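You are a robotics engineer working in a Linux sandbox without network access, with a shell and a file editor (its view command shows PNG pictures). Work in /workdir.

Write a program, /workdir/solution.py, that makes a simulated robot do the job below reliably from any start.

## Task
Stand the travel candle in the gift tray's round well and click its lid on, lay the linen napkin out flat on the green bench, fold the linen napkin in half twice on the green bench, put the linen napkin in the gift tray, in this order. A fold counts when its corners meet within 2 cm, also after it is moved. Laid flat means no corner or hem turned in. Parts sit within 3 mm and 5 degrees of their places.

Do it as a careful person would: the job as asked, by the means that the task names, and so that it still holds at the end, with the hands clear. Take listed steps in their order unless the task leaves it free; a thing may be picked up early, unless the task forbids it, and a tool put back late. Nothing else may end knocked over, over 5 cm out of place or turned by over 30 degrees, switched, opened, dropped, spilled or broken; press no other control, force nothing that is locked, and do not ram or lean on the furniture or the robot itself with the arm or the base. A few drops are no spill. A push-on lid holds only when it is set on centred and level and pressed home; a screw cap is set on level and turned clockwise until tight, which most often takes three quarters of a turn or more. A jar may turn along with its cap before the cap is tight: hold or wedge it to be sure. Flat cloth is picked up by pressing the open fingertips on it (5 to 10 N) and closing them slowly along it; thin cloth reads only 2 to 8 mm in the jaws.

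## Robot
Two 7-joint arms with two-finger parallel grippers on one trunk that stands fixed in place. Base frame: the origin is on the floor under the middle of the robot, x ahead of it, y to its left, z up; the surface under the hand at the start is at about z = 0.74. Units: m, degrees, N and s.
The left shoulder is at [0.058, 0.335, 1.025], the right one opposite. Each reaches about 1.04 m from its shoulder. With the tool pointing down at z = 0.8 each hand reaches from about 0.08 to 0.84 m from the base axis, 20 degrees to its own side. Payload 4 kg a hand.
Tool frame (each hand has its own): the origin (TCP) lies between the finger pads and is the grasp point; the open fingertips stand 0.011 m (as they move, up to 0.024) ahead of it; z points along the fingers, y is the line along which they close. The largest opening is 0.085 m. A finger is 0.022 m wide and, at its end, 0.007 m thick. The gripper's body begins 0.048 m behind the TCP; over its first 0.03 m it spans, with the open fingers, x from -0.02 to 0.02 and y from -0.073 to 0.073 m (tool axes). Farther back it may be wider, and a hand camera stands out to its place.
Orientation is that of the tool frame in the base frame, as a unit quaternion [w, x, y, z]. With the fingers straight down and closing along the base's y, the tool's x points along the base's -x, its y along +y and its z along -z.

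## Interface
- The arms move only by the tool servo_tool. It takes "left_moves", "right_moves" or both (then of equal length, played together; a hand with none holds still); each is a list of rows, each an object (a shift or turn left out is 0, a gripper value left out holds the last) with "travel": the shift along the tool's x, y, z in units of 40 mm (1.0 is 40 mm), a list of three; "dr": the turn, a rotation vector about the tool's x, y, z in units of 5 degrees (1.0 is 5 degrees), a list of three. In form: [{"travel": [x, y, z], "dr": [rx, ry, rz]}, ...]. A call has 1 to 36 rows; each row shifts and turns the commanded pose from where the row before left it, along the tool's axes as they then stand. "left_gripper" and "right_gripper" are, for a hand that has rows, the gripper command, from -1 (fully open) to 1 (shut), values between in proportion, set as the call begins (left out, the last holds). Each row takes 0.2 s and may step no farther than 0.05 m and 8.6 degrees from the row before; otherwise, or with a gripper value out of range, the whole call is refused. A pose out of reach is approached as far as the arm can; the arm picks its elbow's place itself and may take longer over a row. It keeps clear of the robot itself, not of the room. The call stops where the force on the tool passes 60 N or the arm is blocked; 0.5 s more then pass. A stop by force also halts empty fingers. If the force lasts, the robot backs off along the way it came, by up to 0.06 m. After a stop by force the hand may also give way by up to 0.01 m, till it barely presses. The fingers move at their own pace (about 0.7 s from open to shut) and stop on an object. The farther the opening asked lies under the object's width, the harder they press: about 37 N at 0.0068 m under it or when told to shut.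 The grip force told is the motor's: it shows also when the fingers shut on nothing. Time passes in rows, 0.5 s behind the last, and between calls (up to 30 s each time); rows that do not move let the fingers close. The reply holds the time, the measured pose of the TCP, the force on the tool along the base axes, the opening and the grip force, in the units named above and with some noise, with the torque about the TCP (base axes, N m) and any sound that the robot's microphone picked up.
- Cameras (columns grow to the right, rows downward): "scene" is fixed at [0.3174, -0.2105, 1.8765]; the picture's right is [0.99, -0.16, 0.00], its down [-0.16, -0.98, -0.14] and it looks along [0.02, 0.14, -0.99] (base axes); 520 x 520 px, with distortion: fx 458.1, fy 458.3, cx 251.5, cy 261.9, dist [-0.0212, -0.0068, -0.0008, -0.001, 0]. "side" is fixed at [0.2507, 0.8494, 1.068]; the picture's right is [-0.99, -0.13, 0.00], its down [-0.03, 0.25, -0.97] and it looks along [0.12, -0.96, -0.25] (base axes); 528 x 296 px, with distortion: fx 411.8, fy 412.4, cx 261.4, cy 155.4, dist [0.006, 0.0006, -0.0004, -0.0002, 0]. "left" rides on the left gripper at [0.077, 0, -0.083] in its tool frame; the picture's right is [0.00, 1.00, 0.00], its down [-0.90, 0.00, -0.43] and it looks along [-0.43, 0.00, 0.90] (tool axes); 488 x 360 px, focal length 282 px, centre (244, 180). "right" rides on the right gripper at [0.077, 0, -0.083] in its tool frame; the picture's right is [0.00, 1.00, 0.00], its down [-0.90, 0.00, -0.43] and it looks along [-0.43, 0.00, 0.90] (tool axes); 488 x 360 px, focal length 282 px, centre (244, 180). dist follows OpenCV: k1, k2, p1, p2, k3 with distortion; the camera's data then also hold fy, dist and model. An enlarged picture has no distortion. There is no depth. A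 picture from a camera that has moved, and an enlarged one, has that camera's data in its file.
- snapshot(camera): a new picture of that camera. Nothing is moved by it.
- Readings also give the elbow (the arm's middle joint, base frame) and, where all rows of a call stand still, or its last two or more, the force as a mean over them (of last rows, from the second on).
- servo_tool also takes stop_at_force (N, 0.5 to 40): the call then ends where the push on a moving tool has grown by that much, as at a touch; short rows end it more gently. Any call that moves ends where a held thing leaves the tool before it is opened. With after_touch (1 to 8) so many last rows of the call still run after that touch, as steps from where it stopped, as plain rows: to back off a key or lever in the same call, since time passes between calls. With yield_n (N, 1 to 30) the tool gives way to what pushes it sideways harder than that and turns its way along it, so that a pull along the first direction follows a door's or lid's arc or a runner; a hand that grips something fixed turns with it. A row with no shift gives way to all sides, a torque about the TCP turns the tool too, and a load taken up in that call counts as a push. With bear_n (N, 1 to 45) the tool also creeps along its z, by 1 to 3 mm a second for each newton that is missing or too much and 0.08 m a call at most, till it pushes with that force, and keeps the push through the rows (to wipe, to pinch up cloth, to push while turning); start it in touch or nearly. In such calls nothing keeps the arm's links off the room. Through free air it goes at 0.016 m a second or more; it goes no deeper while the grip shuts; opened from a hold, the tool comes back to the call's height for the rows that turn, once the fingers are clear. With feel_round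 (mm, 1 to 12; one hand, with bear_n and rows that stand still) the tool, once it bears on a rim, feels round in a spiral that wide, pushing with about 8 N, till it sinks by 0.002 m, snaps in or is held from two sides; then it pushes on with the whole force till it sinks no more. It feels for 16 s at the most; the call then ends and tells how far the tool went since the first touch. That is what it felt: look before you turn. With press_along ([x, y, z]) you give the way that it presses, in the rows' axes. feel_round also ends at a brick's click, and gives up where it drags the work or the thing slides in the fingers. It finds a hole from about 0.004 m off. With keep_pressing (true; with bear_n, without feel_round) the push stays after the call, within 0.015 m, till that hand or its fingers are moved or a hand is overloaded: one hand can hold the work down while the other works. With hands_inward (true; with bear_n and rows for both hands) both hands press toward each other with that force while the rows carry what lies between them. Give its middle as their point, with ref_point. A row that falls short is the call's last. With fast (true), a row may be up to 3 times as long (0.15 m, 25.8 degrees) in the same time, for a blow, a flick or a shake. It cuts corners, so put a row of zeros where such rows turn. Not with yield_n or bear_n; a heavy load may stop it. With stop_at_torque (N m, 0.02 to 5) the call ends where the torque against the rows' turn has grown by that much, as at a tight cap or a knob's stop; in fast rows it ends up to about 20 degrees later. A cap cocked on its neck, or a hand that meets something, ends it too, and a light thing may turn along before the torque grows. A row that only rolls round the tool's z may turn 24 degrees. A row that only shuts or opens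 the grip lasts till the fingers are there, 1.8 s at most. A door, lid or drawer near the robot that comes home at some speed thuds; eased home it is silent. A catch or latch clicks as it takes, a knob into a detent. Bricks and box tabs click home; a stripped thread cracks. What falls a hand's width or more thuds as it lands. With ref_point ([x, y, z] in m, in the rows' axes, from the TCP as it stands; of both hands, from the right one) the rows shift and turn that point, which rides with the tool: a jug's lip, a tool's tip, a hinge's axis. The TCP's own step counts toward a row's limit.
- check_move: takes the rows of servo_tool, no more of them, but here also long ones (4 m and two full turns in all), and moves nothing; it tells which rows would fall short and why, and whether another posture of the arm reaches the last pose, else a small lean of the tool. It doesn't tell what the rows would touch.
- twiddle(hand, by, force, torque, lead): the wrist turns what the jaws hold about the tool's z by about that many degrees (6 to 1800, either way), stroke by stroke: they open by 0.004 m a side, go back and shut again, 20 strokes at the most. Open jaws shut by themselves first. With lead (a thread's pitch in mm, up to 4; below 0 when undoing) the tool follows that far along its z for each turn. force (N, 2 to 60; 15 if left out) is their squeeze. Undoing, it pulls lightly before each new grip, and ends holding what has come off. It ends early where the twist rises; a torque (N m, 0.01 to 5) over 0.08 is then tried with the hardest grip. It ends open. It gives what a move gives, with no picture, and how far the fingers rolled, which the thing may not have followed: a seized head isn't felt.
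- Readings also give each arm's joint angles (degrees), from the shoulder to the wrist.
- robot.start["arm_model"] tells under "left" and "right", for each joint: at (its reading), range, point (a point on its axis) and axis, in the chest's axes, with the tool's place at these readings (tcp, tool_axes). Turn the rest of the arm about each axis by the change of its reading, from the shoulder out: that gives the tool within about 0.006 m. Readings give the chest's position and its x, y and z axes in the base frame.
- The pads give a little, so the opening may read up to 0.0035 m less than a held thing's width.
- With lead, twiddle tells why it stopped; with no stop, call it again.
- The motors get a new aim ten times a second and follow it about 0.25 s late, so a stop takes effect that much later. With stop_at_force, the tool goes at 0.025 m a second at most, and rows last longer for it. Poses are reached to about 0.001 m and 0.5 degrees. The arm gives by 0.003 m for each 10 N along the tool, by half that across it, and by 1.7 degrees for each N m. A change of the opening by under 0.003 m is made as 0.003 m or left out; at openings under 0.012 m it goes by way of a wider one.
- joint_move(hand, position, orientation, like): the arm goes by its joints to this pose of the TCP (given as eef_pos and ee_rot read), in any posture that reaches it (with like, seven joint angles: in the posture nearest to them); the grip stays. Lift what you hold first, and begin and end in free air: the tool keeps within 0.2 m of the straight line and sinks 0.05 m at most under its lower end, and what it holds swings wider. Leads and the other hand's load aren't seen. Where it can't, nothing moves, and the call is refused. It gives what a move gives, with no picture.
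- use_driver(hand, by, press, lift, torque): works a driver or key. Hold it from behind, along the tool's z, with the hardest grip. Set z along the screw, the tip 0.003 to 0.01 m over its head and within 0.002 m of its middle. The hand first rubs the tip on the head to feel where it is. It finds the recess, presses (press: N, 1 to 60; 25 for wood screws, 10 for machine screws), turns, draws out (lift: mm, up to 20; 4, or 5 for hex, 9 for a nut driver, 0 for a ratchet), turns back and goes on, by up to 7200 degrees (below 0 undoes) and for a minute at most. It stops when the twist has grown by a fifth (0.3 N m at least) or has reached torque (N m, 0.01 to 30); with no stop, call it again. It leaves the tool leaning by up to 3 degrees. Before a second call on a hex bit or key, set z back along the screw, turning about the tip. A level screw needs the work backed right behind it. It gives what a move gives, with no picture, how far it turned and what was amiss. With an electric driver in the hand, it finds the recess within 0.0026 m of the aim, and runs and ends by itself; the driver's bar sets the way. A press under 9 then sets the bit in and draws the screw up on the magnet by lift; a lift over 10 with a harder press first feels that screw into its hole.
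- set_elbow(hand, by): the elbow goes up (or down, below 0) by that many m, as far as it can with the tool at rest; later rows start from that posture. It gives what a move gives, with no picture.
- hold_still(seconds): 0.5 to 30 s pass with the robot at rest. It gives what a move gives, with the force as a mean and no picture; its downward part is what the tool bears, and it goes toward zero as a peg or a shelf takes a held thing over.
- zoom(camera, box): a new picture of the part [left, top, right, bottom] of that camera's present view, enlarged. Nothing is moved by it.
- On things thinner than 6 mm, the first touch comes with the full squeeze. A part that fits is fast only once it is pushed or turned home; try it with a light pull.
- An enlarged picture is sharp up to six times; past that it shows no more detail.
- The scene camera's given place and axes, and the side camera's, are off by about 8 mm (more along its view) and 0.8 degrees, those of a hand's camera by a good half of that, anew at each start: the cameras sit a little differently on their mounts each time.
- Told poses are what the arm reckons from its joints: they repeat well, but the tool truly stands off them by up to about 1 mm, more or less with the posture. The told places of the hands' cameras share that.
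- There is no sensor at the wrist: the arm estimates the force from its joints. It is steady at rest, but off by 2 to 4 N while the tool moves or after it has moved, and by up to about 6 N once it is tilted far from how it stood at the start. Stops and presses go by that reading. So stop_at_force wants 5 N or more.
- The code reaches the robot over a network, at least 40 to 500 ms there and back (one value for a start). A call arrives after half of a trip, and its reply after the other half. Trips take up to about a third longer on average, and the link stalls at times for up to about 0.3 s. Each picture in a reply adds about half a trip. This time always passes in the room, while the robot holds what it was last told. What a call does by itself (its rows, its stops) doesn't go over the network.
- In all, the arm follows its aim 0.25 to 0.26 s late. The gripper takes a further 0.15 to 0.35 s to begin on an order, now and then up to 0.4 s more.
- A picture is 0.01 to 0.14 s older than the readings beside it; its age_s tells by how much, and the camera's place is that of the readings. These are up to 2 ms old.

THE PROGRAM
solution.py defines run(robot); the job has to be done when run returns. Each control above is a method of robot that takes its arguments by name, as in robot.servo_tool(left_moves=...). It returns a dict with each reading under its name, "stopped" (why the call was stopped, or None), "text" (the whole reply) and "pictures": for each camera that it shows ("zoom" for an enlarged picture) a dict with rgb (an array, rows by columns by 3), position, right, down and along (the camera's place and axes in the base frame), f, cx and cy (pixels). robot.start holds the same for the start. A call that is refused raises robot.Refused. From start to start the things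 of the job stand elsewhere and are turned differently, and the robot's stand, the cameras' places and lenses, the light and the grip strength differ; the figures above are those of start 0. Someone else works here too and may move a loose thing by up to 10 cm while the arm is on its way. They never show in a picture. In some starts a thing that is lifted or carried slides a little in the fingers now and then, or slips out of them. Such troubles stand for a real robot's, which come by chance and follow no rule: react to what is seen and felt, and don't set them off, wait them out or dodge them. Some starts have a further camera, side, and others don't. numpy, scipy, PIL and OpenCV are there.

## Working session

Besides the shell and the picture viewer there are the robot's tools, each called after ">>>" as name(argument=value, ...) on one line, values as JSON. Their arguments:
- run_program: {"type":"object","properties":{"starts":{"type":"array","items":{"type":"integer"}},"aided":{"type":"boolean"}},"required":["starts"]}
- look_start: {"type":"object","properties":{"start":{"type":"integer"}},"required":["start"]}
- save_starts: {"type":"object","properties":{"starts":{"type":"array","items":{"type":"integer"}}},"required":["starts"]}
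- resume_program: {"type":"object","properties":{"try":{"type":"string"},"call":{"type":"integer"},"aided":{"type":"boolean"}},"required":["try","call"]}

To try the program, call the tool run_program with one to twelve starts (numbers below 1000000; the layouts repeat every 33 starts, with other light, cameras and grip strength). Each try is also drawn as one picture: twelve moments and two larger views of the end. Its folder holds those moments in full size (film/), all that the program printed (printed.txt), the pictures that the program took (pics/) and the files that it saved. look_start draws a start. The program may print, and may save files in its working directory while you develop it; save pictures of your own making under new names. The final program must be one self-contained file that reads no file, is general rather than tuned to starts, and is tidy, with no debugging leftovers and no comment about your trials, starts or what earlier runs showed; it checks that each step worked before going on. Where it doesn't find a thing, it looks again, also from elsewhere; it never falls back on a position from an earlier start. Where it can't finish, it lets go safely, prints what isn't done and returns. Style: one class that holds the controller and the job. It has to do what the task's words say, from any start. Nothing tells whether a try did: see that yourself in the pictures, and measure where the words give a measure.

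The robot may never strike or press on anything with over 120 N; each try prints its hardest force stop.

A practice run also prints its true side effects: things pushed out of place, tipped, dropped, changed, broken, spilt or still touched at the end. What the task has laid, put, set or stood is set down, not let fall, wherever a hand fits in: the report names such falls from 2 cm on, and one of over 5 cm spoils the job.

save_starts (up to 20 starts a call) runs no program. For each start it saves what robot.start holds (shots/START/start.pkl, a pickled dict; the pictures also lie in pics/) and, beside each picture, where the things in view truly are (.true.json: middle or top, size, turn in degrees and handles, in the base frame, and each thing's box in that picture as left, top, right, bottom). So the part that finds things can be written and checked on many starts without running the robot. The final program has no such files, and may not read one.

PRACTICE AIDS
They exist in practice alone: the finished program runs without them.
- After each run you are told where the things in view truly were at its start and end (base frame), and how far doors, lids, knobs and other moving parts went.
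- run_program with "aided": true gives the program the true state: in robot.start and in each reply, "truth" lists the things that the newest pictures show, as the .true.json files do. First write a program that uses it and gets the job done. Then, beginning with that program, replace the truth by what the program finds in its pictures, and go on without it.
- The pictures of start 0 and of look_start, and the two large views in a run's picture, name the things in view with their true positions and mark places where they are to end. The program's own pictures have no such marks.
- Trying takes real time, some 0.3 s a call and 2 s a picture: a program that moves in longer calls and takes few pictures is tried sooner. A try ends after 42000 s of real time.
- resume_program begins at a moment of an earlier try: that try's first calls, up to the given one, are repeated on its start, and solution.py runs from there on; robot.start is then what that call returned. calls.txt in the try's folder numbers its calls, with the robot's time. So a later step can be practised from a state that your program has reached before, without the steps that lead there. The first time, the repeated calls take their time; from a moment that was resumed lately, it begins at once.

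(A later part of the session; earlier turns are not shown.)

```bash
cd /workdir && sed -n 1,420p src/e_job.py
```

```text
    # ------------------------------------------------------------------- handling the cloth

    def tips(self, hand):
        """The middle of the fingertips, with its height counted from the bench."""
        p = self.at(hand)
        return p[:3] + axes(p)[:, 2] * tip_ahead(self.width(hand)) - [0, 0, BENCH]

    def has_cloth(self, hand):
        return 0.0005 < self.width(hand) < 0.02

    def park(self, hand):
        self.go({hand: pose((0.36, SIDE[hand] * 0.42), 1.0, SIDE[hand] * 200)})

    def off_tray(self, points):
        """How far points of the bench lie from the tray."""
        local = (points[..., :2] - self.tray) @ np.array([self.tray_axis, turned(self.tray_axis, 90)]).T
        return (np.abs(local) - TRAY_SIZE / 2).max(-1)

    def compartment(self):
        return self.tray + COMPARTMENT_OFFSET * self.tray_axis

    def workplace(self):
        """The middle of the place for the spread napkin: beside the tray, where both hands reach."""
        return np.array([max(self.front + 0.205, 0.525), max(self.tray[1] + TRAY_SIZE[1] / 2 + 0.225, 0.0)])

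    def see_napkin(self):
        """The napkin on the bench, seen from two sides."""
        def find(views, middle, span, cell):
            points = grid_around(middle, span, cell, BENCH + 0.002)
            return find_napkin(views, points, self.off_tray(points) > 0.012)

        for _ in range(5):
            middle = self.napkin
            both = {h: reaching(h, middle + [0, SIDE[h] * 0.13], 1.06, SIDE[h] * 265) for h in HANDS}
            if length(middle - SHOULDER['right'][:2]) < 0.78 and middle[1] < 0.22 and self.try_go(both, WIDEST):
                views = [self.look(hand) for hand in HANDS]
            else:
                views = []
                self.park('right')
                for aside in (0.1, -0.1):
                    self.go({'left': reaching('left', middle + [-0.03, aside], 1.07, 180, lean=(10, 0))}, WIDEST)
                    views.append(self.look('left'))
            note('SEE')
            found = find(views, middle, 0.4, 0.0015) or self.survey(lambda view: find([view], view['at'], 0.6, CELL))
            if found is None:
                break
            self.napkin = frame(found['outline']).mean(0)
            if length(self.napkin - middle) < (0.15 if found['whole'] else 0.03):
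                self.report('STATE', found['outline'])
                return found
        raise RuntimeError('the napkin is not found')

    def pinch(self, grips, opening=PINCH, force=8):
        """Pinches up the cloth from each hand's pose, and tells whether every hand has it; else lets it go."""
        if self.try_go({hand: shifted(p, z=0.04) for hand, p in grips.items()}, opening):
            self.move({hand: shifted(p, z=0.006) for hand, p in grips.items()}, 0.02)
            self.move(grips, 0.006)
            self.hold(grips, 6, bear_n=force)
            for width in (0.068, 0.048, 0.026, 0.005) if opening > 0.07 else (0.005,):
                self.hold(grips, 2, bear_n=force, width=width)
            note('W', *('%.1f/%.0f' % (self.width(h) * 1e3, self.now[h + '_grasp_force']) for h in grips))
            self.squeeze(grips)
            if all(self.has_cloth(hand) for hand in grips):
                return True
        note('EMPTY')
        self.release(grips, opening)
        return False

    def squeeze(self, hands):
        """Shuts the fingers on the cloth; those that stop with a light grip take it anew."""
        self.hold(hands, width=0)
        note('W', *('%.1f/%.0f' % (self.width(h) * 1e3, self.now[h + '_grasp_force']) for h in hands))
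        weak = [hand for hand in hands if self.now[hand + '_grasp_force'] < 7]
        if weak:
            self.hold(weak, width=max(map(self.width, weak)) + 0.003)
            self.hold(weak, width=0)
            note('W again', *('%.1f/%.0f' % (self.width(h) * 1e3, self.now[h + '_grasp_force']) for h in hands))

    def release(self, hands, opening=PINCH):
        self.hold(hands, width=opening)
        self.move({hand: lifted(hand, self.at(hand)) for hand in hands})

    def stroke(self, shifts, **options):
        """Shifts the hands over the bench while their fingertips press on it."""
        self.move({hand: shifted(self.at(hand), xy) for hand, xy in shifts.items()}, 0.006, rows=4, bear_n=6, **options)

    def stance(self, hands):
        """How the cloth is held: x, y and height of the middle between the hands, the heading of the line from
        the right hand to the left (a single hand's yaw), and half their distance."""
        first, last = self.tips(hands[0]), self.tips(hands[-1])
        angle = 90 + wrap(heading(first - last) - 90) if len(hands) > 1 else self.at(hands[0])[3]
        return np.array([*(first + last) / 2, angle, length((first - last)[:2]) / 2])

    def sweep(self, hands, stances, step=0.03, **options):
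        """Takes the hands that hold the cloth through the stances, and tells whether they all still have it."""
        stances = [self.stance(hands), *map(np.array, stances)]
        steps = np.vstack([np.linspace(a, b, 7)[1:] for a, b in zip(stances, stances[1:])])
        start, paths = {hand: SIDE[hand] * self.at(hand)[3] for hand in hands}, {hand: [] for hand in hands}
        for x, y, z, angle, half in steps:
            yaws = {hand: SIDE[hand] * np.clip(yaw + SIDE[hand] * (angle - stances[0][3]), min(yaw, 50), max(yaw, 290))
                    for hand, yaw in start.items()}
            lean, way = [np.interp(x, [0.12, 0.31], [-35, 0]), 0], toward(angle)
            poses = kept_apart(lambda splay: {
                h: touching(h, [x, y] + SIDE[h] * half * way, yaws[h], z, lean - SIDE[h] * splay * way) for h in hands},
                np.interp(half, [0.08, 0.11], [10, 0]) * (len(hands) - 1))
            for hand in hands:
                paths[hand].append(poses[hand])
        self.move(paths, step, **options)
        return all(self.has_cloth(hand) for hand in hands)

    # ------------------------------------------------------------------ spreading the napkin

    def pinches(self, hand, outline, point, angle, opening):
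        """The ways to pinch near a point of the outline, as (cost, pose); angle is the yaw that suits best."""
        ways = []
        for turn in np.arange(0, 180, 22.5):
            spot, off = pinch_spot(outline, point, toward(angle + turn + 90), opening)
            for yaw in angle + turn + np.arange(-540, 361, 180):
                p = pinching(hand, spot, yaw, opening)
                later = SIDE[hand] * (yaw + 90 - angle)
                if 30 < SIDE[hand] * yaw < 295 and length(p[4:]) < 45 and self.off_tray(spot) > opening / 2 + 0.02:
                    ways.append((off + 0.025 * abs(math.sin(math.radians(turn))) + length(p[4:]) / 2500
                                 + max(abs(later - 170) - 120, 0) / 2000, p))
        return ways

    def choose_grips(self, napkin, opening, missed):
        """The poses for the next pinch; the way along x that lays the napkin down without turning it over, or 0
        for a heap; and whether both hands take the edge that trailed last."""
        outline = napkin['outline']
        trailing = (outline[:, 0] * self.laid).max() - outline[:, 0] * self.laid
        pairs = [(score - 0.5 * sum(length(v['at'] - m) < 0.06 for v in (a, b) for m in missed), a, b)
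                 for score, a, b in ranked_pairs(napkin, trailing, self.weights)]
        pairs = sorted(pairs, key=lambda pair: -pair[0])[:10]
        best, choice, spread = pairs[0][0] - 2.2 if pairs else 0, None, area(outline) > 0.05
        for score, a, b in pairs:
            for ends, way in (((a, b), -1), ((b, a), 1)):
                angle = 90 + wrap(heading(ends[0]['at'] - ends[1]['at']) - 90)
                merit = score - (abs(angle - 90) / 170) ** 2 + 0.2 * way * spread
                if abs(angle - 90) > 105 or merit - 0.7 < best:
                    continue
                ways = [[(cost, p, arm_balls(h, p)) for cost, p in self.pinches(h, outline, v['at'], angle, opening)]
                        for h, v in zip(HANDS, ends)]
                for (cost, p, balls), (other_cost, q, others) in itertools.product(*ways):
                    worth = merit - 10 * (cost + other_cost)
                    if worth > best and length((p - q)[:2]) > 0.145 and gap(balls, others) > 0.012:
                        best, choice = worth, ({'left': p, 'right': q}, way * spread,
                                               trailing[[a['index'], b['index']]].min() > 0.12)
        note('CHOICE', pairs[0][0] if pairs else 0, best, choice and choice[1:])
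        if choice:
            return choice
        single = [(cost - 0.05 * v['square'] + 0.05 * sum(length(v['at'] - m) < 0.06 for m in missed), hand, p)
                  for v in vertices(outline) for hand in HANDS
                  for cost, p in self.pinches(hand, outline, v['at'], 90, opening)]
        if not single:
            raise RuntimeError('the napkin lies out of reach')
        _, hand, p = min(single, key=lambda way: way[0])
        return {hand: p}, 0, False

    def over_edge(self, hanging, end):
        """The way (x, height) that lowers cloth of this length beyond the bench's front edge and draws it onto
        the bench from there, so that no hem can turn under."""
        edge = self.front - MARGIN
        back = min(0.06, edge - 0.15)
        return [(edge - back, hanging + 0.03), (edge - back / 2, 0.65 * hanging), (edge + 0.37 * hanging, 0.47 * hanging),
                (min(edge + hanging + 0.04, end - 0.025), 0.03)]

    def trail_out(self, hands, way):
        """Lifts the pinched napkin, stretches it between the hands and lays it down by drawing it along x.

        Gives half the distance between the hands, or None where a hand loses the cloth.
        """
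        (x, y), now = self.workplace(), self.stance(hands)
        angle, half = 90 if len(hands) > 1 else now[3], max(now[4] - 0.006, 0)
        near, rise = max(x - 0.26, 0.28), 0.16 if self.off_tray(now) > 0 else 0.38
        if not self.sweep(hands, [(*now[:2], rise, now[3], half), (x + 0.04 if way < 0 else near, y, 0.38, angle, half)], 0.04):
            return None
        if len(hands) > 1:
            now = self.stance(hands)
            if not self.sweep(hands, [(*now[:4], 0.24)], 0.002 if now[4] > 0.12 else 0.003, stop_at_force=5):
                return None
            half = self.stance(hands)[4] - 0.003
            note('half', half)
        y += max(half - 0.165, 0)
        neat = way and half < 0.175
        way, height = way if neat else 1, 0.325 if neat and half > WHOLE_HEM else 0.41
        end = x + (0.14 * way + 0.02 if neat else 0.2 if len(hands) > 1 else 0.25)
        start = end + 0.39 if way < 0 else near
        path = [(start, height), (start + 0.12 * way, min(height - 0.04, 0.33)), (end - 0.02 * way, 0.033), (end + 0.01 * way, 0.025)]
        if neat and way > 0:
            path = self.over_edge(max(height - 0.03, 0.33), end) + path[-1:]
        path = [(at, y, z, angle, half) for at, z in path]
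        if not (self.sweep(hands, path[:1], 0.035) and self.sweep(hands, path[1:])):
            return None
        self.sweep(hands, [(end, y, 0.002 if neat else 0.012, angle, half)], 0.006)
        if neat:
            self.hold(hands, 4, bear_n=6)
            self.stroke(dict.fromkeys(hands, (0.012 * way, 0)), width=PINCH)
            self.stroke({hand: (0.018 * way, SIDE[hand] * 0.004) for hand in hands})
        self.held = [self.tips(hand)[:2] - [0.02 * way, 0] for hand in hands]
        self.release(hands)
        self.napkin, self.laid = np.array([x + 0.02 + 0.02 * way, y]), way
        return half

    def lay_anew(self, hands, way):
        """Lays the pinched napkin out, with one hand if the other loses it; gives half the hands' distance."""
        hands = list(hands)
        while hands:
            half = self.trail_out(hands, way if len(hands) > 1 else 0)
            if half is not None:
                return half
            note('LOST')
            for hand in [h for h in hands if not self.has_cloth(h)]:
                hands.remove(hand)
                self.release([hand])
                self.park(hand)
        self.laid = 0
        return 0

    def draw(self, outline, side):
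        """Draws the napkin a little toward one side of its frame, which rolls out what is tucked under behind."""
        box = frame(outline)
        middle, ends = box.mean(0), np.roll(box, -side, 0)[:2]
        way = unit(ends.mean(0) - middle)
        places = ({'left': ends[0], 'right': ends[1]}, {'right': ends.mean(0)},
                  {'left': ends[1], 'right': ends[0]}, {'left': ends.mean(0)})[side]
        room = (outline[:, 0].min() - self.front, self.off_tray(outline).min(), 0.082, 0.1)[side] - 0.022
        shift, poses = np.clip(room, 0.012, 0.078) * way, {}
        for hand, place in places.items():
            spot = pinch_spot(outline, place + 0.033 * unit(middle - place), toward(0), 0.008)[0]
            poses[hand] = shifted(touching(hand, spot + shift * (side == 2), SIDE[hand] * 265, 0.004), -shift * (side == 2))
        self.go({hand: shifted(p, z=0.03) for hand, p in poses.items()}, 0.04 * (side % 2))
        self.move(poses, 0.009)
        self.hold(poses, 6, bear_n=6)
        self.stroke({hand: shift + [0, SIDE[hand] * 0.004] for hand in poses})
        self.move({hand: lifted(hand, self.at(hand)) for hand in poses})
        self.napkin = middle + shift

    def iron(self, outline):
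        """Strokes outward just over the places where the square is not full, which turns back what stands up."""
        middle = frame(outline).mean(0)
        for rim, edge in sorted(flaws(outline), key=lambda flaw: flaw[0][1]):
            hand = HANDS[int(rim[1] < min(middle[1], 0.15))]
            other, out = HANDS[hand == 'left'], unit(rim - edge)
            start, end = 2 * edge - rim - 0.018 * out, rim - 0.011 * out
            if self.off_tray(end) < 0.02:
                continue
            if SIDE[other] * (self.at(other)[1] - middle[1]) < 0.28:
                self.move({other: [lifted(other, self.at(other)),
                                   reaching(other, (0.45, middle[1] + SIDE[other] * 0.3), 1.0, self.at(other)[3])]})
            path = [touching(hand, xy, SIDE[hand] * 265, z) for xy, z in ((start, 0.035), (start, 0.005), (end, 0.005))]
            note('IRON', hand, length(rim - edge))
            self.move({hand: [pose(self.at(hand), max(self.at(hand)[2], path[0][2]), path[0][3], self.at(hand)[4:]), path[0]]}, width=0)
            self.move({hand: path[1:]}, 0.009)
            self.hold([hand], 4, bear_n=5)
            self.move({hand: shifted(self.at(hand), z=0.04)})

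    def spread_napkin(self, napkin):
        """Works the napkin open till it lies as a square, and gives it as it is then seen."""
        missed, touches, before = [], [], 0
        while self.now['time_s'] < PATIENCE:
            outline = napkin['outline']
            short, long = sides(frame(outline))
            if is_folded(outline, 0) and hollow(outline) < (0.008, 0.0105, 0.013)[min(len(touches), 2)]:
                return napkin
            nearly = short > 0.275 and long > 0.325 and area(outline) > 0.93 * short * long
            lacks = np.roll(cKDTree(outline).query(square_rim(outline))[0].mean(1), 2) + [0, 0, 0, 0.001]
            lacks[[side for side in touches if side != 'iron']] = 0
            note('LACKS', np.round(lacks * 1e3).astype(int)) if nearly else 0
            if nearly and (not touches or lacks.max() > 0.007):
                touches.append(int(lacks.argmax()) if touches else 2 if self.laid < 0 else 0)
                note('DRAW', touches[-1])
                self.draw(outline, touches[-1])
            elif nearly and 'iron' not in touches and 0 < len(flaws(outline)) < 6:
                touches.append('iron')
                self.iron(outline)
            else:
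                opening = PINCH + 0.008 * min(len(missed), 2)
                if area(outline) < 0.075 and self.weights == (0, 0):
                    self.weights = (2, 5)
                stalled = self.held if not nearly and abs(area(outline) - before) < 0.004 else []
                grips, way, trailed = self.choose_grips(napkin, opening, missed + 2 * stalled)
                for hand in set(HANDS) - set(grips):
                    self.park(hand)
                if self.pinch(grips, opening):
                    missed, half = [], self.lay_anew(grips, way)
                    self.weights = (0, 0) if way and half > WHOLE_HEM else (-4, 5) if way and trailed else (2, 5)
                    before = area(outline)
                else:
                    missed = missed + [p[:2] for p in grips.values()]
                touches = []
            napkin = self.see_napkin()
        raise RuntimeError('the napkin does not come to lie flat')

    # --------------------------------------------------------------- folding and packing it

    def yaw_for(self, hand, angle):
        """The yaw, angle or its opposite, that has the camera outward or ahead."""
        return min(angle + np.arange(-540, 541, 180), key=lambda yaw: abs(SIDE[hand] * yaw - 210))

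    def fold(self, grips, opening, hems, force=8):
        """Pinches up the middle line, lifts it till both halves hang free, and lays them down with their ends at x = hems."""
        if not self.pinch(grips, opening, force):
            return
        now, y, hanging = self.stance(HANDS), max(self.workplace()[1], 0.02), (NAPKIN_SIDE - opening) / 2
        half, end, floor = now[4] - 0.002, hems + hanging, 0.09 * opening
        lift = [(*now[:2], 0.1, now[3], half), (now[0] - 0.04, now[1], hanging + 0.034, now[3], half)]
        path = [(x, y, z, 90, half) for x, z in self.over_edge(hanging + 0.009, end) + [(end, floor), (end + 0.7 * opening, floor)]]
        if self.sweep(HANDS, lift, 0.025) and self.peek('lifted') and self.sweep(HANDS, path[:1], 0.025) and self.sweep(HANDS, path[1:-1], 0.018):
            self.peek('down')
            self.sweep(HANDS, path[-1:], 0.007, width=0.75 * opening)
            self.move({hand: lifted(hand, self.at(hand)) for hand in HANDS})
            self.napkin = np.array([hems + NAPKIN_SIDE / 4, y])
        else:
            self.lay_anew(HANDS, 0)

    def peek(self, tag):
        note('PEEK', tag, *(self.width(h) for h in HANDS))
        return self.look('right')

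    def fold_once(self, outline):
        box = frame(outline)
        ends = [box[[0, 3]].mean(0), box[[1, 2]].mean(0)]
        across = heading(ends[0] - ends[1])
        self.fold({hand: pinching(hand, end - SIDE[hand] * 0.012 * toward(across), self.yaw_for(hand, across), PINCH)
                   for hand, end in zip(HANDS, ends)}, PINCH, max(self.front + 0.045, 0.39))

    def fold_again(self, outline):
        """Takes the middles of the crease and of the hems, in a pinch so deep that the lower layer comes along."""
        box = frame(outline)
        crease, hem = (outline[np.linalg.norm(outline - box[k].mean(0), axis=1).argmin()] for k in ([2, 3], [0, 1]))
        out = turned(unit(box[0] + box[3] - box[1] - box[2]), -90)
        crease, hem = (box.mean(0) + (end - box.mean(0)) @ out * out for end in (crease, hem))
        crease = hem + out * min(length(crease - hem), NAPKIN_SIDE / 2)
        self.fold(kept_apart(lambda splay: {
            'left': pinching('left', crease - 0.013 * out, heading(out) + 180, PINCH, (3 - splay) * out),
            'right': pinching('right', hem + (0.006 + splay / 2000) * out, heading(out) - 180, PINCH, splay * out)}, 12),
            PINCH, self.front + 0.05, 25)

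    def scoop(self, edge, out, yaw):
        """One finger holds the folded napkin down while the other pushes its crease up against it."""
        opening = BITE + 0.009
        p = pinching('right', edge + (opening / 2 - BITE) * out, yaw, opening, -3.5 * out)
        self.go({'right': shifted(p, z=0.04)}, opening)
        self.move({'right': shifted(p, z=0.012)}, 0.02)
        self.move({'right': shifted(p, z=0.002)}, 0.005)
        self.hold(['right'], 7, bear_n=8)
        start = self.at('right')
        for width in [*np.arange(opening - 0.008, 0.014, -0.007), 0.005]:
            xy = start[:2] - (opening - max(width, 0.008)) / 2 * out
            self.move({'right': shifted(self.at('right'), xy - self.at('right')[:2])}, rows=2, bear_n=8, width=width)
        self.squeeze(['right'])
        self.look('right')
        note('W scoop', self.width('right'))
        return self.width('right') > 0.0015

    def unscoop(self, out):
        """Sets the scooped crease down and lets it go, with the inner finger staying where it is."""
        self.hold(['right'], 5, bear_n=5)
        for width in np.linspace(self.width('right'), 0.024, 3)[1:]:
            self.move({'right': shifted(self.at('right'), (width - self.width('right')) / 2 * out)}, rows=2, bear_n=5, width=width)
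        self.look('right')
        self.move({'right': lifted('right', self.at('right'))})

    def look_into_tray(self, middle):
        self.go({'right': reaching('right', middle - [0.03, 0], 1.0, -180, lean=(10, 0))}, WIDEST)
        return self.look('right')

    def unfold(self, outline, corner, floor=BENCH):
        """Pinches the folded napkin at a corner, where the hems meet, and lays it out anew."""
        box = frame(outline)
        out = unit(box[corner] - box.mean(0))
        spot = pinch_spot(outline, box[corner] - 0.04 * out, out, PINCH)[0]
        self.park('left')
        if self.pinch({'right': shifted(pinching('right', spot, self.yaw_for('right', heading(out) + 90), PINCH),
                                        z=floor - BENCH + 0.002)}):
            self.lay_anew(['right'], 0)
            return True
        return False

    def put_in_tray(self, outline):
        """Draws the folded napkin by its crease over the rim into the tray; tells whether it then lies there neatly."""
        self.park('left')
        self.locate_tray()
        middle, way = self.compartment(), turned(self.tray_axis, 90)
        way, box = -np.sign(way[1]) * way, frame(outline)
        empty = self.look_into_tray(middle)
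        out = turned(unit(box[3] - box[2]), -90)
        edge = outline[np.linalg.norm(outline - box[2:].mean(0), axis=1).argmin()]
        turn, yaw, ahead = wrap(heading(way) - heading(out)), heading(out) - 90, NAPKIN_SIDE / 4 - BITE + 0.004
        if not self.scoop(edge, out, yaw):
            self.unscoop(out)
            return False
        centre, gate = box.mean(0), middle - 0.19 * way
        bend = centre + out * cross(gate - centre, way) / cross(out, way)
        path = [(*((1 - t) ** 2 * centre + 2 * t * (1 - t) * bend + t ** 2 * gate + (ahead + 0.01) * turned(out, turn * min(1.3 * t, 1))),
                 min(0.02 + 0.1 * t, 0.055), yaw + turn * min(1.3 * t, 1), 0) for t in np.linspace(0.1, 1, 10)]
        path += [(*(middle + s * way), z, yaw + turn, 0)
                 for s, z in ((-0.06, 0.055), (0, 0.028), (ahead - 0.01, 0.014), (ahead, 0.013))]
        for part in (path[:10], path[10:]):
            held = self.sweep(['right'], part, 0.015)
            self.look('right')
            if not held:
                break
        if held:
            self.unscoop(way)
        else:
            self.release(['right'])
        self.napkin = (centre + self.tips('right')[:2]) / 2
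        for again in range(4):
            outline = find_newcomer(empty, self.look_into_tray(middle), grid_around(middle, 0.16, 0.001, TRAY_FLOOR + 0.005))
            if outline is None:
                break
            local = (outline - middle) @ np.array([way, self.tray_axis]).T
            good = np.abs(local).max() < COMPARTMENT_SIDE / 2 and is_folded(outline, 2)
            self.report('TRAY', outline, good, np.abs(local).max(0), middle)
            if good and not again and not self.repeat or self.now['time_s'] > PATIENCE - 200:
                return True
            if self.unfold(outline[np.abs(local).max(1) < 0.1], 0, TRAY_FLOOR):
                break
```

```bash
cd /workdir && sed -n 420,470p src/e_job.py; echo -----; cat src/x_cloth10.py; echo -----; cat src/x_cloth11.py; echo ----; cat src/dev.py; cat build.sh; cat sm2.sh; cat h.py; cat an13.py
```

```text
                break
        return False

    def pack_napkin(self):
        """Spreads the napkin, folds it twice and puts it in the tray; whatever comes out untidy is done anew."""
        self.napkin, folds = self.workplace() + [0.1, 0.3], 0
        while self.now['time_s'] < PATIENCE + 200:
            napkin = self.see_napkin()
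            done = next((n for n in (folds, folds - 1) if n > 0 and is_folded(napkin['outline'], n)), 0)
            if folds and np.abs(sides(frame(napkin['outline'])) - NAPKIN_SIDE / np.array([2, folds]) + 0.007).max() < 0.022 and hollow(napkin['outline']) < 0.027:
                note('LOOSE', done)
                done = folds
            note('FOLDS', done)
            if folds and not done and not self.laid:
                if self.now['time_s'] > PATIENCE - 200:
                    return
                if sides(frame(napkin['outline']))[1] < 0.26:
                    self.unfold(napkin['outline'], 1)
                    napkin = self.see_napkin()
            folds = done
            if folds == 0:
                napkin = self.spread_napkin(napkin)
                note('FLAT ')
            self.laid, self.weights = 0, (2, 5)
            if folds < 2:
                (self.fold_again if folds else self.fold_once)(napkin['outline'])
                folds += 1
            elif self.put_in_tray(napkin['outline']):
                return
        raise RuntimeError('the napkin does not come to lie neatly folded in the tray')

    def report(self, tag, outline, *more):
        t = self.robot.thing('linen napkin')
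        c = np.array(t['own_corners']) if t else np.zeros((4, 3))
        g = [length(c[i] - c[j]) for i, j in itertools.combinations(range(4), 2)]
        note(tag, np.round(sides(frame(outline)) * 1e3).astype(int), 'h%.0f' % (hollow(outline) * 1e3), 'a%.3f' % area(outline),
             t and t['lies_open'], t and 'top%.0f' % (t['top_z'] * 1e3 - 740),
             np.array([v * 1e3 for v in g if v < 0.15 and t and t['lies_open'] < 0.56]).round().astype(int), *more[:2])
        if tag == 'TRAY':
            view = self.look('right')
            for box in (frame(outline), more[2] + [[0.11, 0.11], [0.03, 0.03]]):
                uv = project(view, np.column_stack([box, np.full(len(box), 0.75)]))
                lo, hi = np.clip(uv.min(0) - 8, 0, None), np.minimum(uv.max(0) + 8, (488, 360))
                with contextlib.suppress(self.robot.Refused):
                    self.robot.zoom(camera='right', box=[int(v) for v in (*lo, *hi)])
-----


PATIENCE = 1400


def run(robot):
    job = GiftPacker(robot)
    job.repeat = True
    job.calibrate()
    note('mount', job.mount, 'front', job.front)
    job.locate_tray()
    job.stand_candle()
    job.close_candle()
    robot.parts = False
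    note('VARIANT', job.front, 'tray', job.tray, job.tray_axis)
    job.pack_napkin()
-----


PATIENCE = 1250
# opening, force, lowest finger corner inside the hem, lean of the hem hand
VARIANTS = [(0.046, 20, 0.006, 12), (0.085, 8, 0.006, 12), (0.046, 35, 0.006, 12), (0.046, 8, 0.006, 12), (0.085, 20, 0.006, 12),
            (0.046, 20, 0.004, 3), (0.058, 20, 0.006, 12), (0.046, 20, 0.006, 22)]


class Trials(GiftPacker):
    count, spent = 0, False

    def corners(self):
        t = self.robot.thing('linen napkin')
        return np.array(t['own_corners']), t['top_z']

    def layout(self):
        c, top = self.corners()
        pairs = c[np.argsort(c[:, 1])].reshape(2, 2, 3)
        ends = pairs.mean(1)[:, :2]
        gaps, span = [length(p[0] - p[1]) for p in pairs], length(ends[1] - ends[0])
        note('LAYOUT', np.round(np.array(gaps) * 1e3).astype(int), 'span %.0f top %.0f' % (span * 1e3, top * 1e3 - 740))
        return ends.mean(0), turned(unit(ends[1] - ends[0]), -90), span, max(gaps), top

    def stretch(self, hem, out, span, poses):
        side = turned(out, 90)
        at = {h: touching(h, hem + 0.07 * out + SIDE[h] * (span / 2 - 0.04) * side, self.at(h)[3], 0.004) for h in HANDS}
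        self.move({h: [shifted(self.at(h), z=max(0, 0.8 - self.at(h)[2])), shifted(p, z=0.04)] for h, p in at.items()}, width=0.04)
        self.move(at, 0.012)
        self.hold(HANDS, 4, bear_n=15)
        self.move({h: shifted(self.at(h), SIDE[h] * (0.016 + (0.334 - span) / 2) * side) for h in HANDS}, 0.008, bear_n=15)
        self.move({h: shifted(self.at(h), z=0.1) for h in HANDS})
        self.look('right')

    def fold_again(self, outline):
        rng = np.random.default_rng(int(self.now['time_s'] * 10))
        if not self.count:
            self.count = 1 + int(rng.integers(8))
        grips, own = None, True
        while self.now['time_s'] < PATIENCE - 60:
            hem, out, span, apart, top = self.layout()
            for _ in range(2):
                if (apart > 0.016 or span < 0.322) and span > 0.22:
                    self.stretch(hem, out, span, grips)
                    hem, out, span, apart, top = self.layout()
            if apart > 0.016 or span < 0.322 or top > 0.775 or abs(heading(out)) > 35:
                note('SPOILT')
                self.move({h: lifted(h, self.at(h)) for h in HANDS})
                self.napkin = hem + 0.08 * out
                self.laid, self.weights = 0, (2, 5)
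                self.fold_once(self.spread_napkin(self.see_napkin())['outline'])
                outline, own = self.see_napkin()['outline'], True
                continue
            opening, force, inset, lean = VARIANTS[self.count % 8]
            aside = rng.uniform(-0.002, 0.002)
            spot, own = hem + aside * turned(out, 90), False
            self.count += 1
            grips = kept_apart(lambda splay: {
                'left': pinching('left', spot + 0.155 * out, heading(out) + 180, opening, (lean + 3 - 2 * splay) * out if lean < 5 else (3 - splay) * out),
                'right': pinching('right', spot + (inset + 0.011 * (lean < 5) * 0.4 + 0.002) * out, heading(out) - 180, opening, (lean if lean < 5 else max(lean, splay)) * out)}, 12)
            note('TRY', opening, force, inset, lean, aside)
            self.move({h: [shifted(self.at(h), z=max(0, 0.82 - self.at(h)[2])), shifted(p, z=0.04)] for h, p in grips.items()}, width=opening) \
                if all(abs(self.at(h)[3] - p[3]) < 30 for h, p in grips.items()) else 0
            if self.pinch(grips, opening, force):
                self.look('right')
                note('PINCHED')
                down = {h: self.at(h) for h in HANDS}
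                now = self.stance(HANDS)
                self.move({h: shifted(p, z=0.045) for h, p in down.items()}, 0.02)
                self.look('right')
                note('LIFTED', *('%.1f/%.0f' % (self.width(h) * 1e3, self.now[h + '_grasp_force']) for h in HANDS))
                if self.count % 3 == 0:
                    self.look('left')
                self.move({h: shifted(p, z=0.014) for h, p in down.items()}, 0.02)
                self.hold(HANDS, width=0.04)
                self.move({h: shifted(p, z=0.07) for h, p in down.items()})
            self.look('right')
            hem, out, span, apart, top = self.layout()
            if span > 0.15:
                self.stretch(hem, out, span, grips)
        self.move({h: lifted(h, self.at(h)) for h in HANDS})
        if not own:
            self.napkin = hem + 0.08 * out
            outline = self.see_napkin()['outline']
        note('TRY final')
        super().fold_again(outline)


def run(robot):
    job = Trials(robot)
    job.repeat = False
    job.calibrate()
    note('mount', job.mount, 'front', job.front)
    job.locate_tray()
    job.stand_candle()
    job.close_candle()
    robot.parts = False
    note('VARIANT', job.front, 'tray', job.tray, job.tray_axis)
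    job.pack_napkin()
----


# ---------------------------------------------------------------- development wrapper
import pickle as _pickle, time as _time, traceback as _tb, builtins as _bi


class _Logged:
    def __init__(self, robot):
        self._r, self.start, self.Refused, self.n = robot, robot.start, robot.Refused, 0
        self.log = open('log.txt', 'w', buffering=1)
        self.dump = open('calls.pkl', 'wb')
        self.truth = robot.start.get('truth')
        self._save('start', {}, robot.start)

    def _save(self, name, kw, r):
        r = dict(r)
        r['pictures'] = {c: dict(p, rgb=cv2.imencode('.png', p['rgb'])[1]) for c, p in r.get('pictures', {}).items()}
        _pickle.dump((name, kw, r), self.dump); self.dump.flush()

    def __getattr__(self, name):
        def call(**kw):
            t = _time.time()
            r = getattr(self._r, name)(**kw)
            self.n += 1
            self._save(name, kw, r)
            if r.get('truth') and r.get('pictures'): self.truth = r['truth']
            args = {k: (len(v) if k.endswith('moves') else np.round(v, 3).tolist() if not isinstance(v, (str, bool)) else v) for k, v in kw.items()}
            s = f'#{self.n} {name} {args} real {_time.time() - t:.0f}'
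            if 'time_s' in r:
                s += f" t={r['time_s']}"
                for h in ('left', 'right'):
                    if h + '_moves' in kw or kw.get('hand') == h:
                        s += f" | {h[0]} {r[h + '_eef_pos']} F{r[h + '_wrist_force']} w{r[h + '_width']} g{r[h + '_grasp_force']}"
                extra = [l for l in r['text'].split('\n') if not l.startswith(('time_s', 'left_', 'right_', 'chest', 'left joints', 'right joints'))]
                if extra: s += ' || ' + ' / '.join(extra)
            elif name == 'check_move':
                s += ' ' + r['text']
            elif r.get('truth'):
                for o in r['truth']:
                    if o['name'] == 'linen napkin': s += f" nap {o['own_corners']} open {o['lies_open']} top {o['top_z']}"
                    elif o['name'].startswith('travel') and getattr(self, 'parts', True): s += f" {o['name'][-3:]} {o['centre']} tilt {o['tilt']}"
            self.log.write(s + '\n')
            return r
        return call

    def thing(self, name):
        for o in self.truth or []:
            if o['name'] == name: return o


_LOG = []


def note(*a):
    s = ' '.join(str(np.round(x, 4).tolist()) if isinstance(x, (np.ndarray, np.floating, float)) else str(x) for x in a)
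    if _LOG: _LOG[0].write('    ' + s + '\n')
    else: _bi.print('    ' + s)


_run = run


def run(robot):
    r = _Logged(robot)
    _LOG[:] = [r.log]
    try:
        _run(r)
    except Exception:
        note(_tb.format_exc())
        print(_tb.format_exc()[-400:])
#!/bin/bash
# build.sh [extra...] : development build
cd /workdir; cat src/a_head.py src/b_see.py $(ls src/c_cloth.py 2>/dev/null) src/d_job.py $(ls src/e_job.py 2>/dev/null) ${1:-src/x_run.py} src/dev.py > solution.py; python -c "import ast;ast.parse(open('solution.py').read())"
#!/bin/bash
for r in "$@"; do ./sm.sh $r | sed -e 's/ a0\.[0-9]*//; s/IRON [a-z]* /I/g; s/W [0-9./ ]* W /W /; s/half /H/g; s/LOOSE [0-9] FOLDS/L&/; s/LLOOSE/L/; s/ FOLDS / F/' | cut -c1-${C:-135}; done
import sys; sys.path.insert(0,'/workdir')
from cv import *
from st import groups
from fake import G,Fake,load
J=G['GiftPacker']
def outl(run,i): return pickle.load(open(f'ds/{run}.pkl','rb'))[i]['napkin']
def rect(c,a,b,t=0):
    pts=grid_around(c,.3,.0015,0); d=pts[...,:2]-c; o=trace((abs(d@toward(t))<a/2)&(abs(d@toward(t+90))<b/2),pts); return {'outline':o,'red':np.zeros(len(o),bool),'whole':True}
FRONT=float(sys.argv[1]); TY=float(sys.argv[2]); X=max(FRONT+.205,.525); Y=max(TY+.336,0)
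def cal(s): s.front=FRONT; s.well=np.array([FRONT+.08,TY]); s.tray=s.well+[.111,0]; s.tray_axis=np.array([-1.,0])
J.calibrate=cal
for n in ('locate_tray','stand_candle','close_candle'): setattr(J,n,lambda s:None)
J.see_napkin=lambda s:seq.pop(0); J.look=lambda s,h:True; J.report=lambda *a:None
G['find_newcomer']=lambda *a:rect((FRONT+.224,TY),.17,.17)['outline']
o=Fake.servo_tool
def st_(s,**k):
    r=o(s,**k)
    for h in HANDS: r[h+'_width']=max(r[h+'_width'],0.004)
    ps={h:job_at(r,h) for h in HANDS}
    if V: print({a.replace('_moves','').replace('_gripper','G'):(len(b) if 'moves' in a else round(b,2)) for a,b in k.items()},*[np.round(ps[h],3) for h in HANDS if h+'_moves' in k],'gap %.3f'%gap(*[arm_balls(h,ps[h]) for h in HANDS]))
    return r
Fake.thing=lambda s,n:{'own_corners':[[FRONT+.04,max(Y,.02)+d,.741] for d in (-.167,-.166,.167,.166)],'top_z':.75}
_st=st_
def tick(s,**k):
    r=_st(s,**k); r['time_s']+=TICK; return r
Fake.servo_tool=tick; TICK=float(sys.argv[4]) if len(sys.argv)>4 else 0
def job_at(r,h):
    j=J.__new__(J); j.now=r; return j.at(h)
st=load('008_start2')[0][2]
for x,V in ((0.4353,int(sys.argv[3])==1),(0.5181,int(sys.argv[3])==0)):
    st=dict(st,left_eef_pos=[x,.2,1.0],right_eef_pos=[.45,-.2,1.0]); print('=====',x)
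    seq=([outl('008_start28',0),outl('012_start27',2)] if not V else [])+[outl('013_start5',7),outl('013_start5',7),outl('013_start5',7),rect((X,Y),.336,.336),rect((FRONT+.122,max(Y,.02)),.168,.336,3),rect((FRONT+.122,max(Y,.02)),.17,.17,3)]
    if V: seq=seq[3:]
    try: G['_run'](Fake(st))
    except IndexError: print('end')
import re,glob,sys,numpy as np,ast
for f in sorted(sum([glob.glob(f'runs/{a}*/log.txt') for a in sys.argv[1:]],[])):
    last=None
    for l in open(f):
        m=re.search(r'nap (\[\[.*?\]\]) open',l)
        if m: last=np.array(ast.literal_eval(m[1])); n=l.split()[0]
        m=re.match(r'\s+(STATE|TRAY) \[(\d+), (\d+)\] (h\d+) \S+ (\S+) (top\d+)',l)
        if m and last is not None and int(m[2])<200 and (int(m[3])<200 and float(m[5])>.22 and int(m[4][1:])<30 or 320<int(m[3])<350 and int(m[4][1:])<25 and '-h' in sys.argv):
            c=last-[*last[:,:2].mean(0),.74]
            if int(m[3])>300:
                o=np.lexsort((c[:,2],np.sign(c[:,1]))); c=c[o]; print(f[5:16],n,m[2],m[3],m[4],m[6],'top-bottom',np.round((c[1]-c[0])*1e3).astype(int),np.round((c[3]-c[2])*1e3).astype(int))
            else: print(f[5:16],n,m[1],m[2],m[3],m[4],m[6],*[np.round(v*1e3).astype(int) for v in c[np.argsort(c[:,2])]])
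```

```bash
cd /workdir && python an13.py 020 -h 2>&1 | tail -60; ls runs | tail -14; ls runs/020*/ | head -30
```

```text
020_start66 #270 174 341 h9 top10 top-bottom [-1 -1  3] [4 1 7]
020_start66 #433 174 343 h10 top13 top-bottom [0 8 0] [-3 -6  5]
020_start66 #584 170 341 h8 top10 top-bottom [ 4 -5  0] [-4  1  4]
020_start66 #603 STATE 174 178 h17 top23 [ 12 -11   1] [-7  6  1] [-6  4  1] [0 2 6]
020_start66 #631 TRAY 178 184 h20 top39 [-12 -10   6] [ 5  8 13] [ 1 -6 13] [ 5  7 14]
020_start71 #271 181 341 h18 top17 top-bottom [-4 13  1] [33 10  5]
020_start71 #287 172 339 h14 top20 top-bottom [ 0 12  1] [32 12 13]
020_start71 #447 172 336 h8 top10 top-bottom [-2  1  0] [-3 -1  1]
020_start71 #486 167 346 h12 top17 top-bottom [  2 -13   0] [11 16  0]
020_start72 #252 170 342 h7 top9 top-bottom [-3  8  2] [0 7 1]
020_start72 #374 168 348 h16 top17 top-bottom [  3 -13   2] [-16 -16   2]
020_start72 #536 173 341 h7 top8 top-bottom [0 5 7] [-1  2  1]
020_start72 #584 169 339 h10 top9 top-bottom [-1  3  8] [-2 -2  0]
020_start72 #605 STATE 171 175 h11 top14 [7 2 1] [-4  2  3] [-4 -2  4] [ 0 -3  4]
020_start75 #277 173 342 h9 top11 top-bottom [-3  1  2] [1 2 1]
020_start75 #373 168 349 h14 top17 top-bottom [  2 -19   0] [-12 -17   3]
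020_start75 #447 172 340 h6 top8 top-bottom [-3  0  1] [2 2 0]
020_start75 #573 169 346 h11 top16 top-bottom [-4  9  1] [ 7 12  0]
020_start75 #593 STATE 176 177 h13 top21 [2 2 1] [-7  4  1] [-9  1  2] [14 -6  3]
020_start75 #621 TRAY 167 172 h12 top27 [0 3 6] [1 7 6] [1 8 8] [ -2 -17   9]
020_start76 #284 174 342 h7 top10 top-bottom [-3  4  3] [-4  2  1]
020_start76 #471 169 349 h13 top18 top-bottom [  0 -13   1] [14 14  0]
020_start77 #214 174 339 h9 top12 top-bottom [0 2 4] [-1  3  1]
020_start79 #216 173 339 h8 top7 top-bottom [ 4 -2  1] [-5 -4  2]
020_start79 #340 168 348 h13 top18 top-bottom [  5 -18   0] [ 5 13  1]
020_start79 #416 172 339 h8 top6 top-bottom [-1  3  1] [0 3 0]
020_start79 #563 168 343 h8 top17 top-bottom [-2 -8  1] [ -9 -12   0]
020_start82 #219 175 334 h11 top10 top-bottom [-1 -1  1] [-3  0  0]
020_start82 #284 168 344 h12 top17 top-bottom [  1 -10   1] [-13 -13   0]
020_start82 #308 180 347 h19 top27 top-bottom [-6 21  1] [62 22  0]
020_start82 #459 171 342 h7 top7 top-bottom [-3 -7  1] [-3 -6  6]
020_start82 #570 169 344 h12 top10 top-bottom [-1 10  0] [-2 -9  4]
020_start82 #589 STATE 170 185 h22 top22 [13 -8  1] [-12   2   1] [-10  10   1] [ 9 -5  9]
020_start87 #268 172 340 h8 top9 top-bottom [-2 -2  2] [-3 -3  1]
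020_start87 #326 167 348 h15 top17 top-bottom [-11  17   2] [ -1 -13   1]
020_start87 #452 172 341 h8 top12 top-bottom [-3  5  3] [-1  3  4]
020_start87 #544 169 341 h8 top11 top-bottom [-4 -2  1] [-7 -7  4]
020_start93 #211 174 340 h9 top6 top-bottom [0 6 0] [ 2 -9  1]
020_start93 #309 167 349 h10 top17 top-bottom [-4 15  0] [ -6 -17   1]
020_start93 #409 175 341 h8 top8 top-bottom [ 0 -6  1] [ 0 -6  2]
020_start93 #599 169 341 h7 top8 top-bottom [ 0 -6  1] [-2 -6  1]
019_start31
019_start7
020_start66
020_start69
020_start71
020_start72
020_start74
020_start75
020_start76
020_start77
020_start79
020_start82
020_start87
020_start93
runs/020_start66/:
calls.pkl
calls.txt
film
film.png
log.txt
pics
printed.txt
solution.py

runs/020_start69/:
calls.pkl
calls.txt
film
film.png
log.txt
pics
printed.txt
solution.py

runs/020_start71/:
calls.pkl
calls.txt
film
film.png
log.txt
pics
printed.txt
solution.py
```

```bash
cd /workdir && python an13.py 016 017 018 019 2>&1 | tail -70; cat sm.sh
```

```text
017_start38 #435 STATE 174 174 h12 top16 [10  2  2] [-6 -1  3] [0 2 3] [-5 -2  4]
017_start38 #463 TRAY 172 173 h8 top18 [ 2 -2  8] [ 1  0 10] [-2  2 11] [-2  0 12]
017_start39 #236 STATE 169 171 h9 top18 [-3  2  1] [ 6 -2  1] [-5 -4  3] [ 0  3 17]
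017_start39 #264 TRAY 169 170 h17 top23 [-2 -2  6] [-5  2  9] [2 3 9] [ 5 -2 23]
017_start39 #477 TRAY 182 189 h29 top38 [-25  -6   6] [-31 -12  10] [28 -1 37] [26 19 38]
017_start42 #278 STATE 172 173 h8 top19 [-2  2  1] [7 2 1] [-5 -3  2] [-2  0  3]
017_start42 #306 TRAY 168 173 h9 top20 [2 2 6] [ 2 -4  6] [-3  2  7] [0 1 9]
017_start44 #187 STATE 170 171 h10 top20 [-2  2  1] [10 -5  1] [-2  3  2] [-7  0  3]
017_start44 #215 TRAY 173 173 h10 top25 [-1  0  6] [-3 -5  6] [2 0 7] [ 1  5 11]
019_start1/ #542 STATE 171 185 h17 top24 [ 5 -4  1] [4 1 2] [ 4 -2  4] [-14   7   5]
019_start14 #216 STATE 172 177 h12 top24 [12 -6  1] [1 3 1] [-12   3   1] [-2 -1  3]
019_start14 #244 TRAY 170 175 h18 top34 [-1 -6  6] [2 2 6] [-1  6  6] [ 0 -1  8]
019_start15 #244 STATE 176 185 h27 top27 [-23  21   1] [ 12 -11   1] [ 7 -6  2] [ 4 -4  4]
019_start15 #485 STATE 170 170 h7 top22 [-7  0  1] [-5  3  1] [ 1 -1  1] [11 -2  1]
019_start15 #513 TRAY 167 167 h8 top24 [-1 -6  6] [1 3 8] [-1  2  8] [2 2 9]
019_start19 #273 STATE 170 190 h27 top30 [ 10 -11   1] [ 6 -5  1] [-20  23   1] [ 6 -7  3]
019_start19 #490 STATE 180 186 h23 top18 [-12   4   1] [  6 -17   2] [ 4  5 12] [ 0  9 12]
019_start2/ #578 STATE 168 185 h21 top29 [  4 -14   1] [-15   0   1] [-2 -9  2] [13 23  2]
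019_start20 #333 STATE 171 173 h13 top23 [-3 -4  1] [3 1 1] [0 2 1] [ 1  0 15]
019_start20 #361 TRAY 164 172 h23 top37 [1 0 6] [ 0 -1  6] [-3  2  7] [ 2 -3 20]
019_start20 #552 STATE 171 172 h18 top21 [ 3 -2  1] [-6  2  1] [6 3 2] [-2 -3  2]
019_start20 #579 STATE 171 173 h16 top20 [ 2 -1  1] [-6  2  1] [5 3 2] [-1 -5  2]
019_start20 #605 STATE 172 177 h18 top22 [0 0 1] [-9  4  1] [3 5 2] [ 7 -8  4]
019_start22 #214 STATE 181 187 h20 top22 [-1  5  1] [-22  16   2] [11 -9  7] [ 11 -12  11]
019_start22 #423 STATE 174 181 h16 top24 [13 -4  1] [-14   6   1] [1 1 2] [ 1 -5  9]
019_start22 #451 TRAY 173 186 h21 top33 [-2 -9  6] [ 6 12  6] [4 7 6] [-7 -9 15]
019_start22 #629 STATE 169 178 h29 top31 [-8  1  1] [12 -6  2] [-8  7  5] [ 4 -2  8]
019_start25 #393 TRAY 169 171 h22 top38 [-50  -1   6] [ 93 -26  12] [-16  30  12] [-26  -4  36]
019_start31 #409 STATE 175 185 h22 top18 [-19  17   1] [19 -1  1] [ 2 -6  3] [ -1 -10   4]
019_start7/ #312 STATE 163 171 h12 top28 [-1  1  1] [ 6 -1  1] [-5  2  2] [ 0 -1 12]
019_start7/ #340 TRAY 163 168 h13 top37 [-1  1  7] [1 6 8] [2 5 9] [ -3 -12  17]
#!/bin/bash
# sm.sh runs... : stage summary
for r in "$@"; do echo "== $r"; sed -n '/VARIANT/,$p' /workdir/runs/$r/log.txt | awk '/^#/{n=$1} /^    (VARIANT|IRON|FLIP|LOOSE|TRY|EMPTY|STATE|half|CHOICE|LOST|FLAT|FOLD|DONE|MISS|TRAY|FIX|DRAW|PROBE|MOVED|W |Runtime)/{sub(/^ +/,""); printf "%s%s ", ($1=="STATE"||$1=="TRAY")?"\n " n " ":"", substr($0,1,130)}' | sed -e 's/\(0\.[0-9][0-9][0-9][0-9]\)[0-9]*/\1/g; s/STATE //g; s/array//g; s/CHOICE [^ ]* [^ ]*/C/g; s/ 0\./ ./g; s/  */ /g; s/ tray [^;]*//; s/np.True_/T/; s/np.False_/F/; s/, /,/g; s/ \[\]//; s/FOLDS 0//'; echo; done
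```

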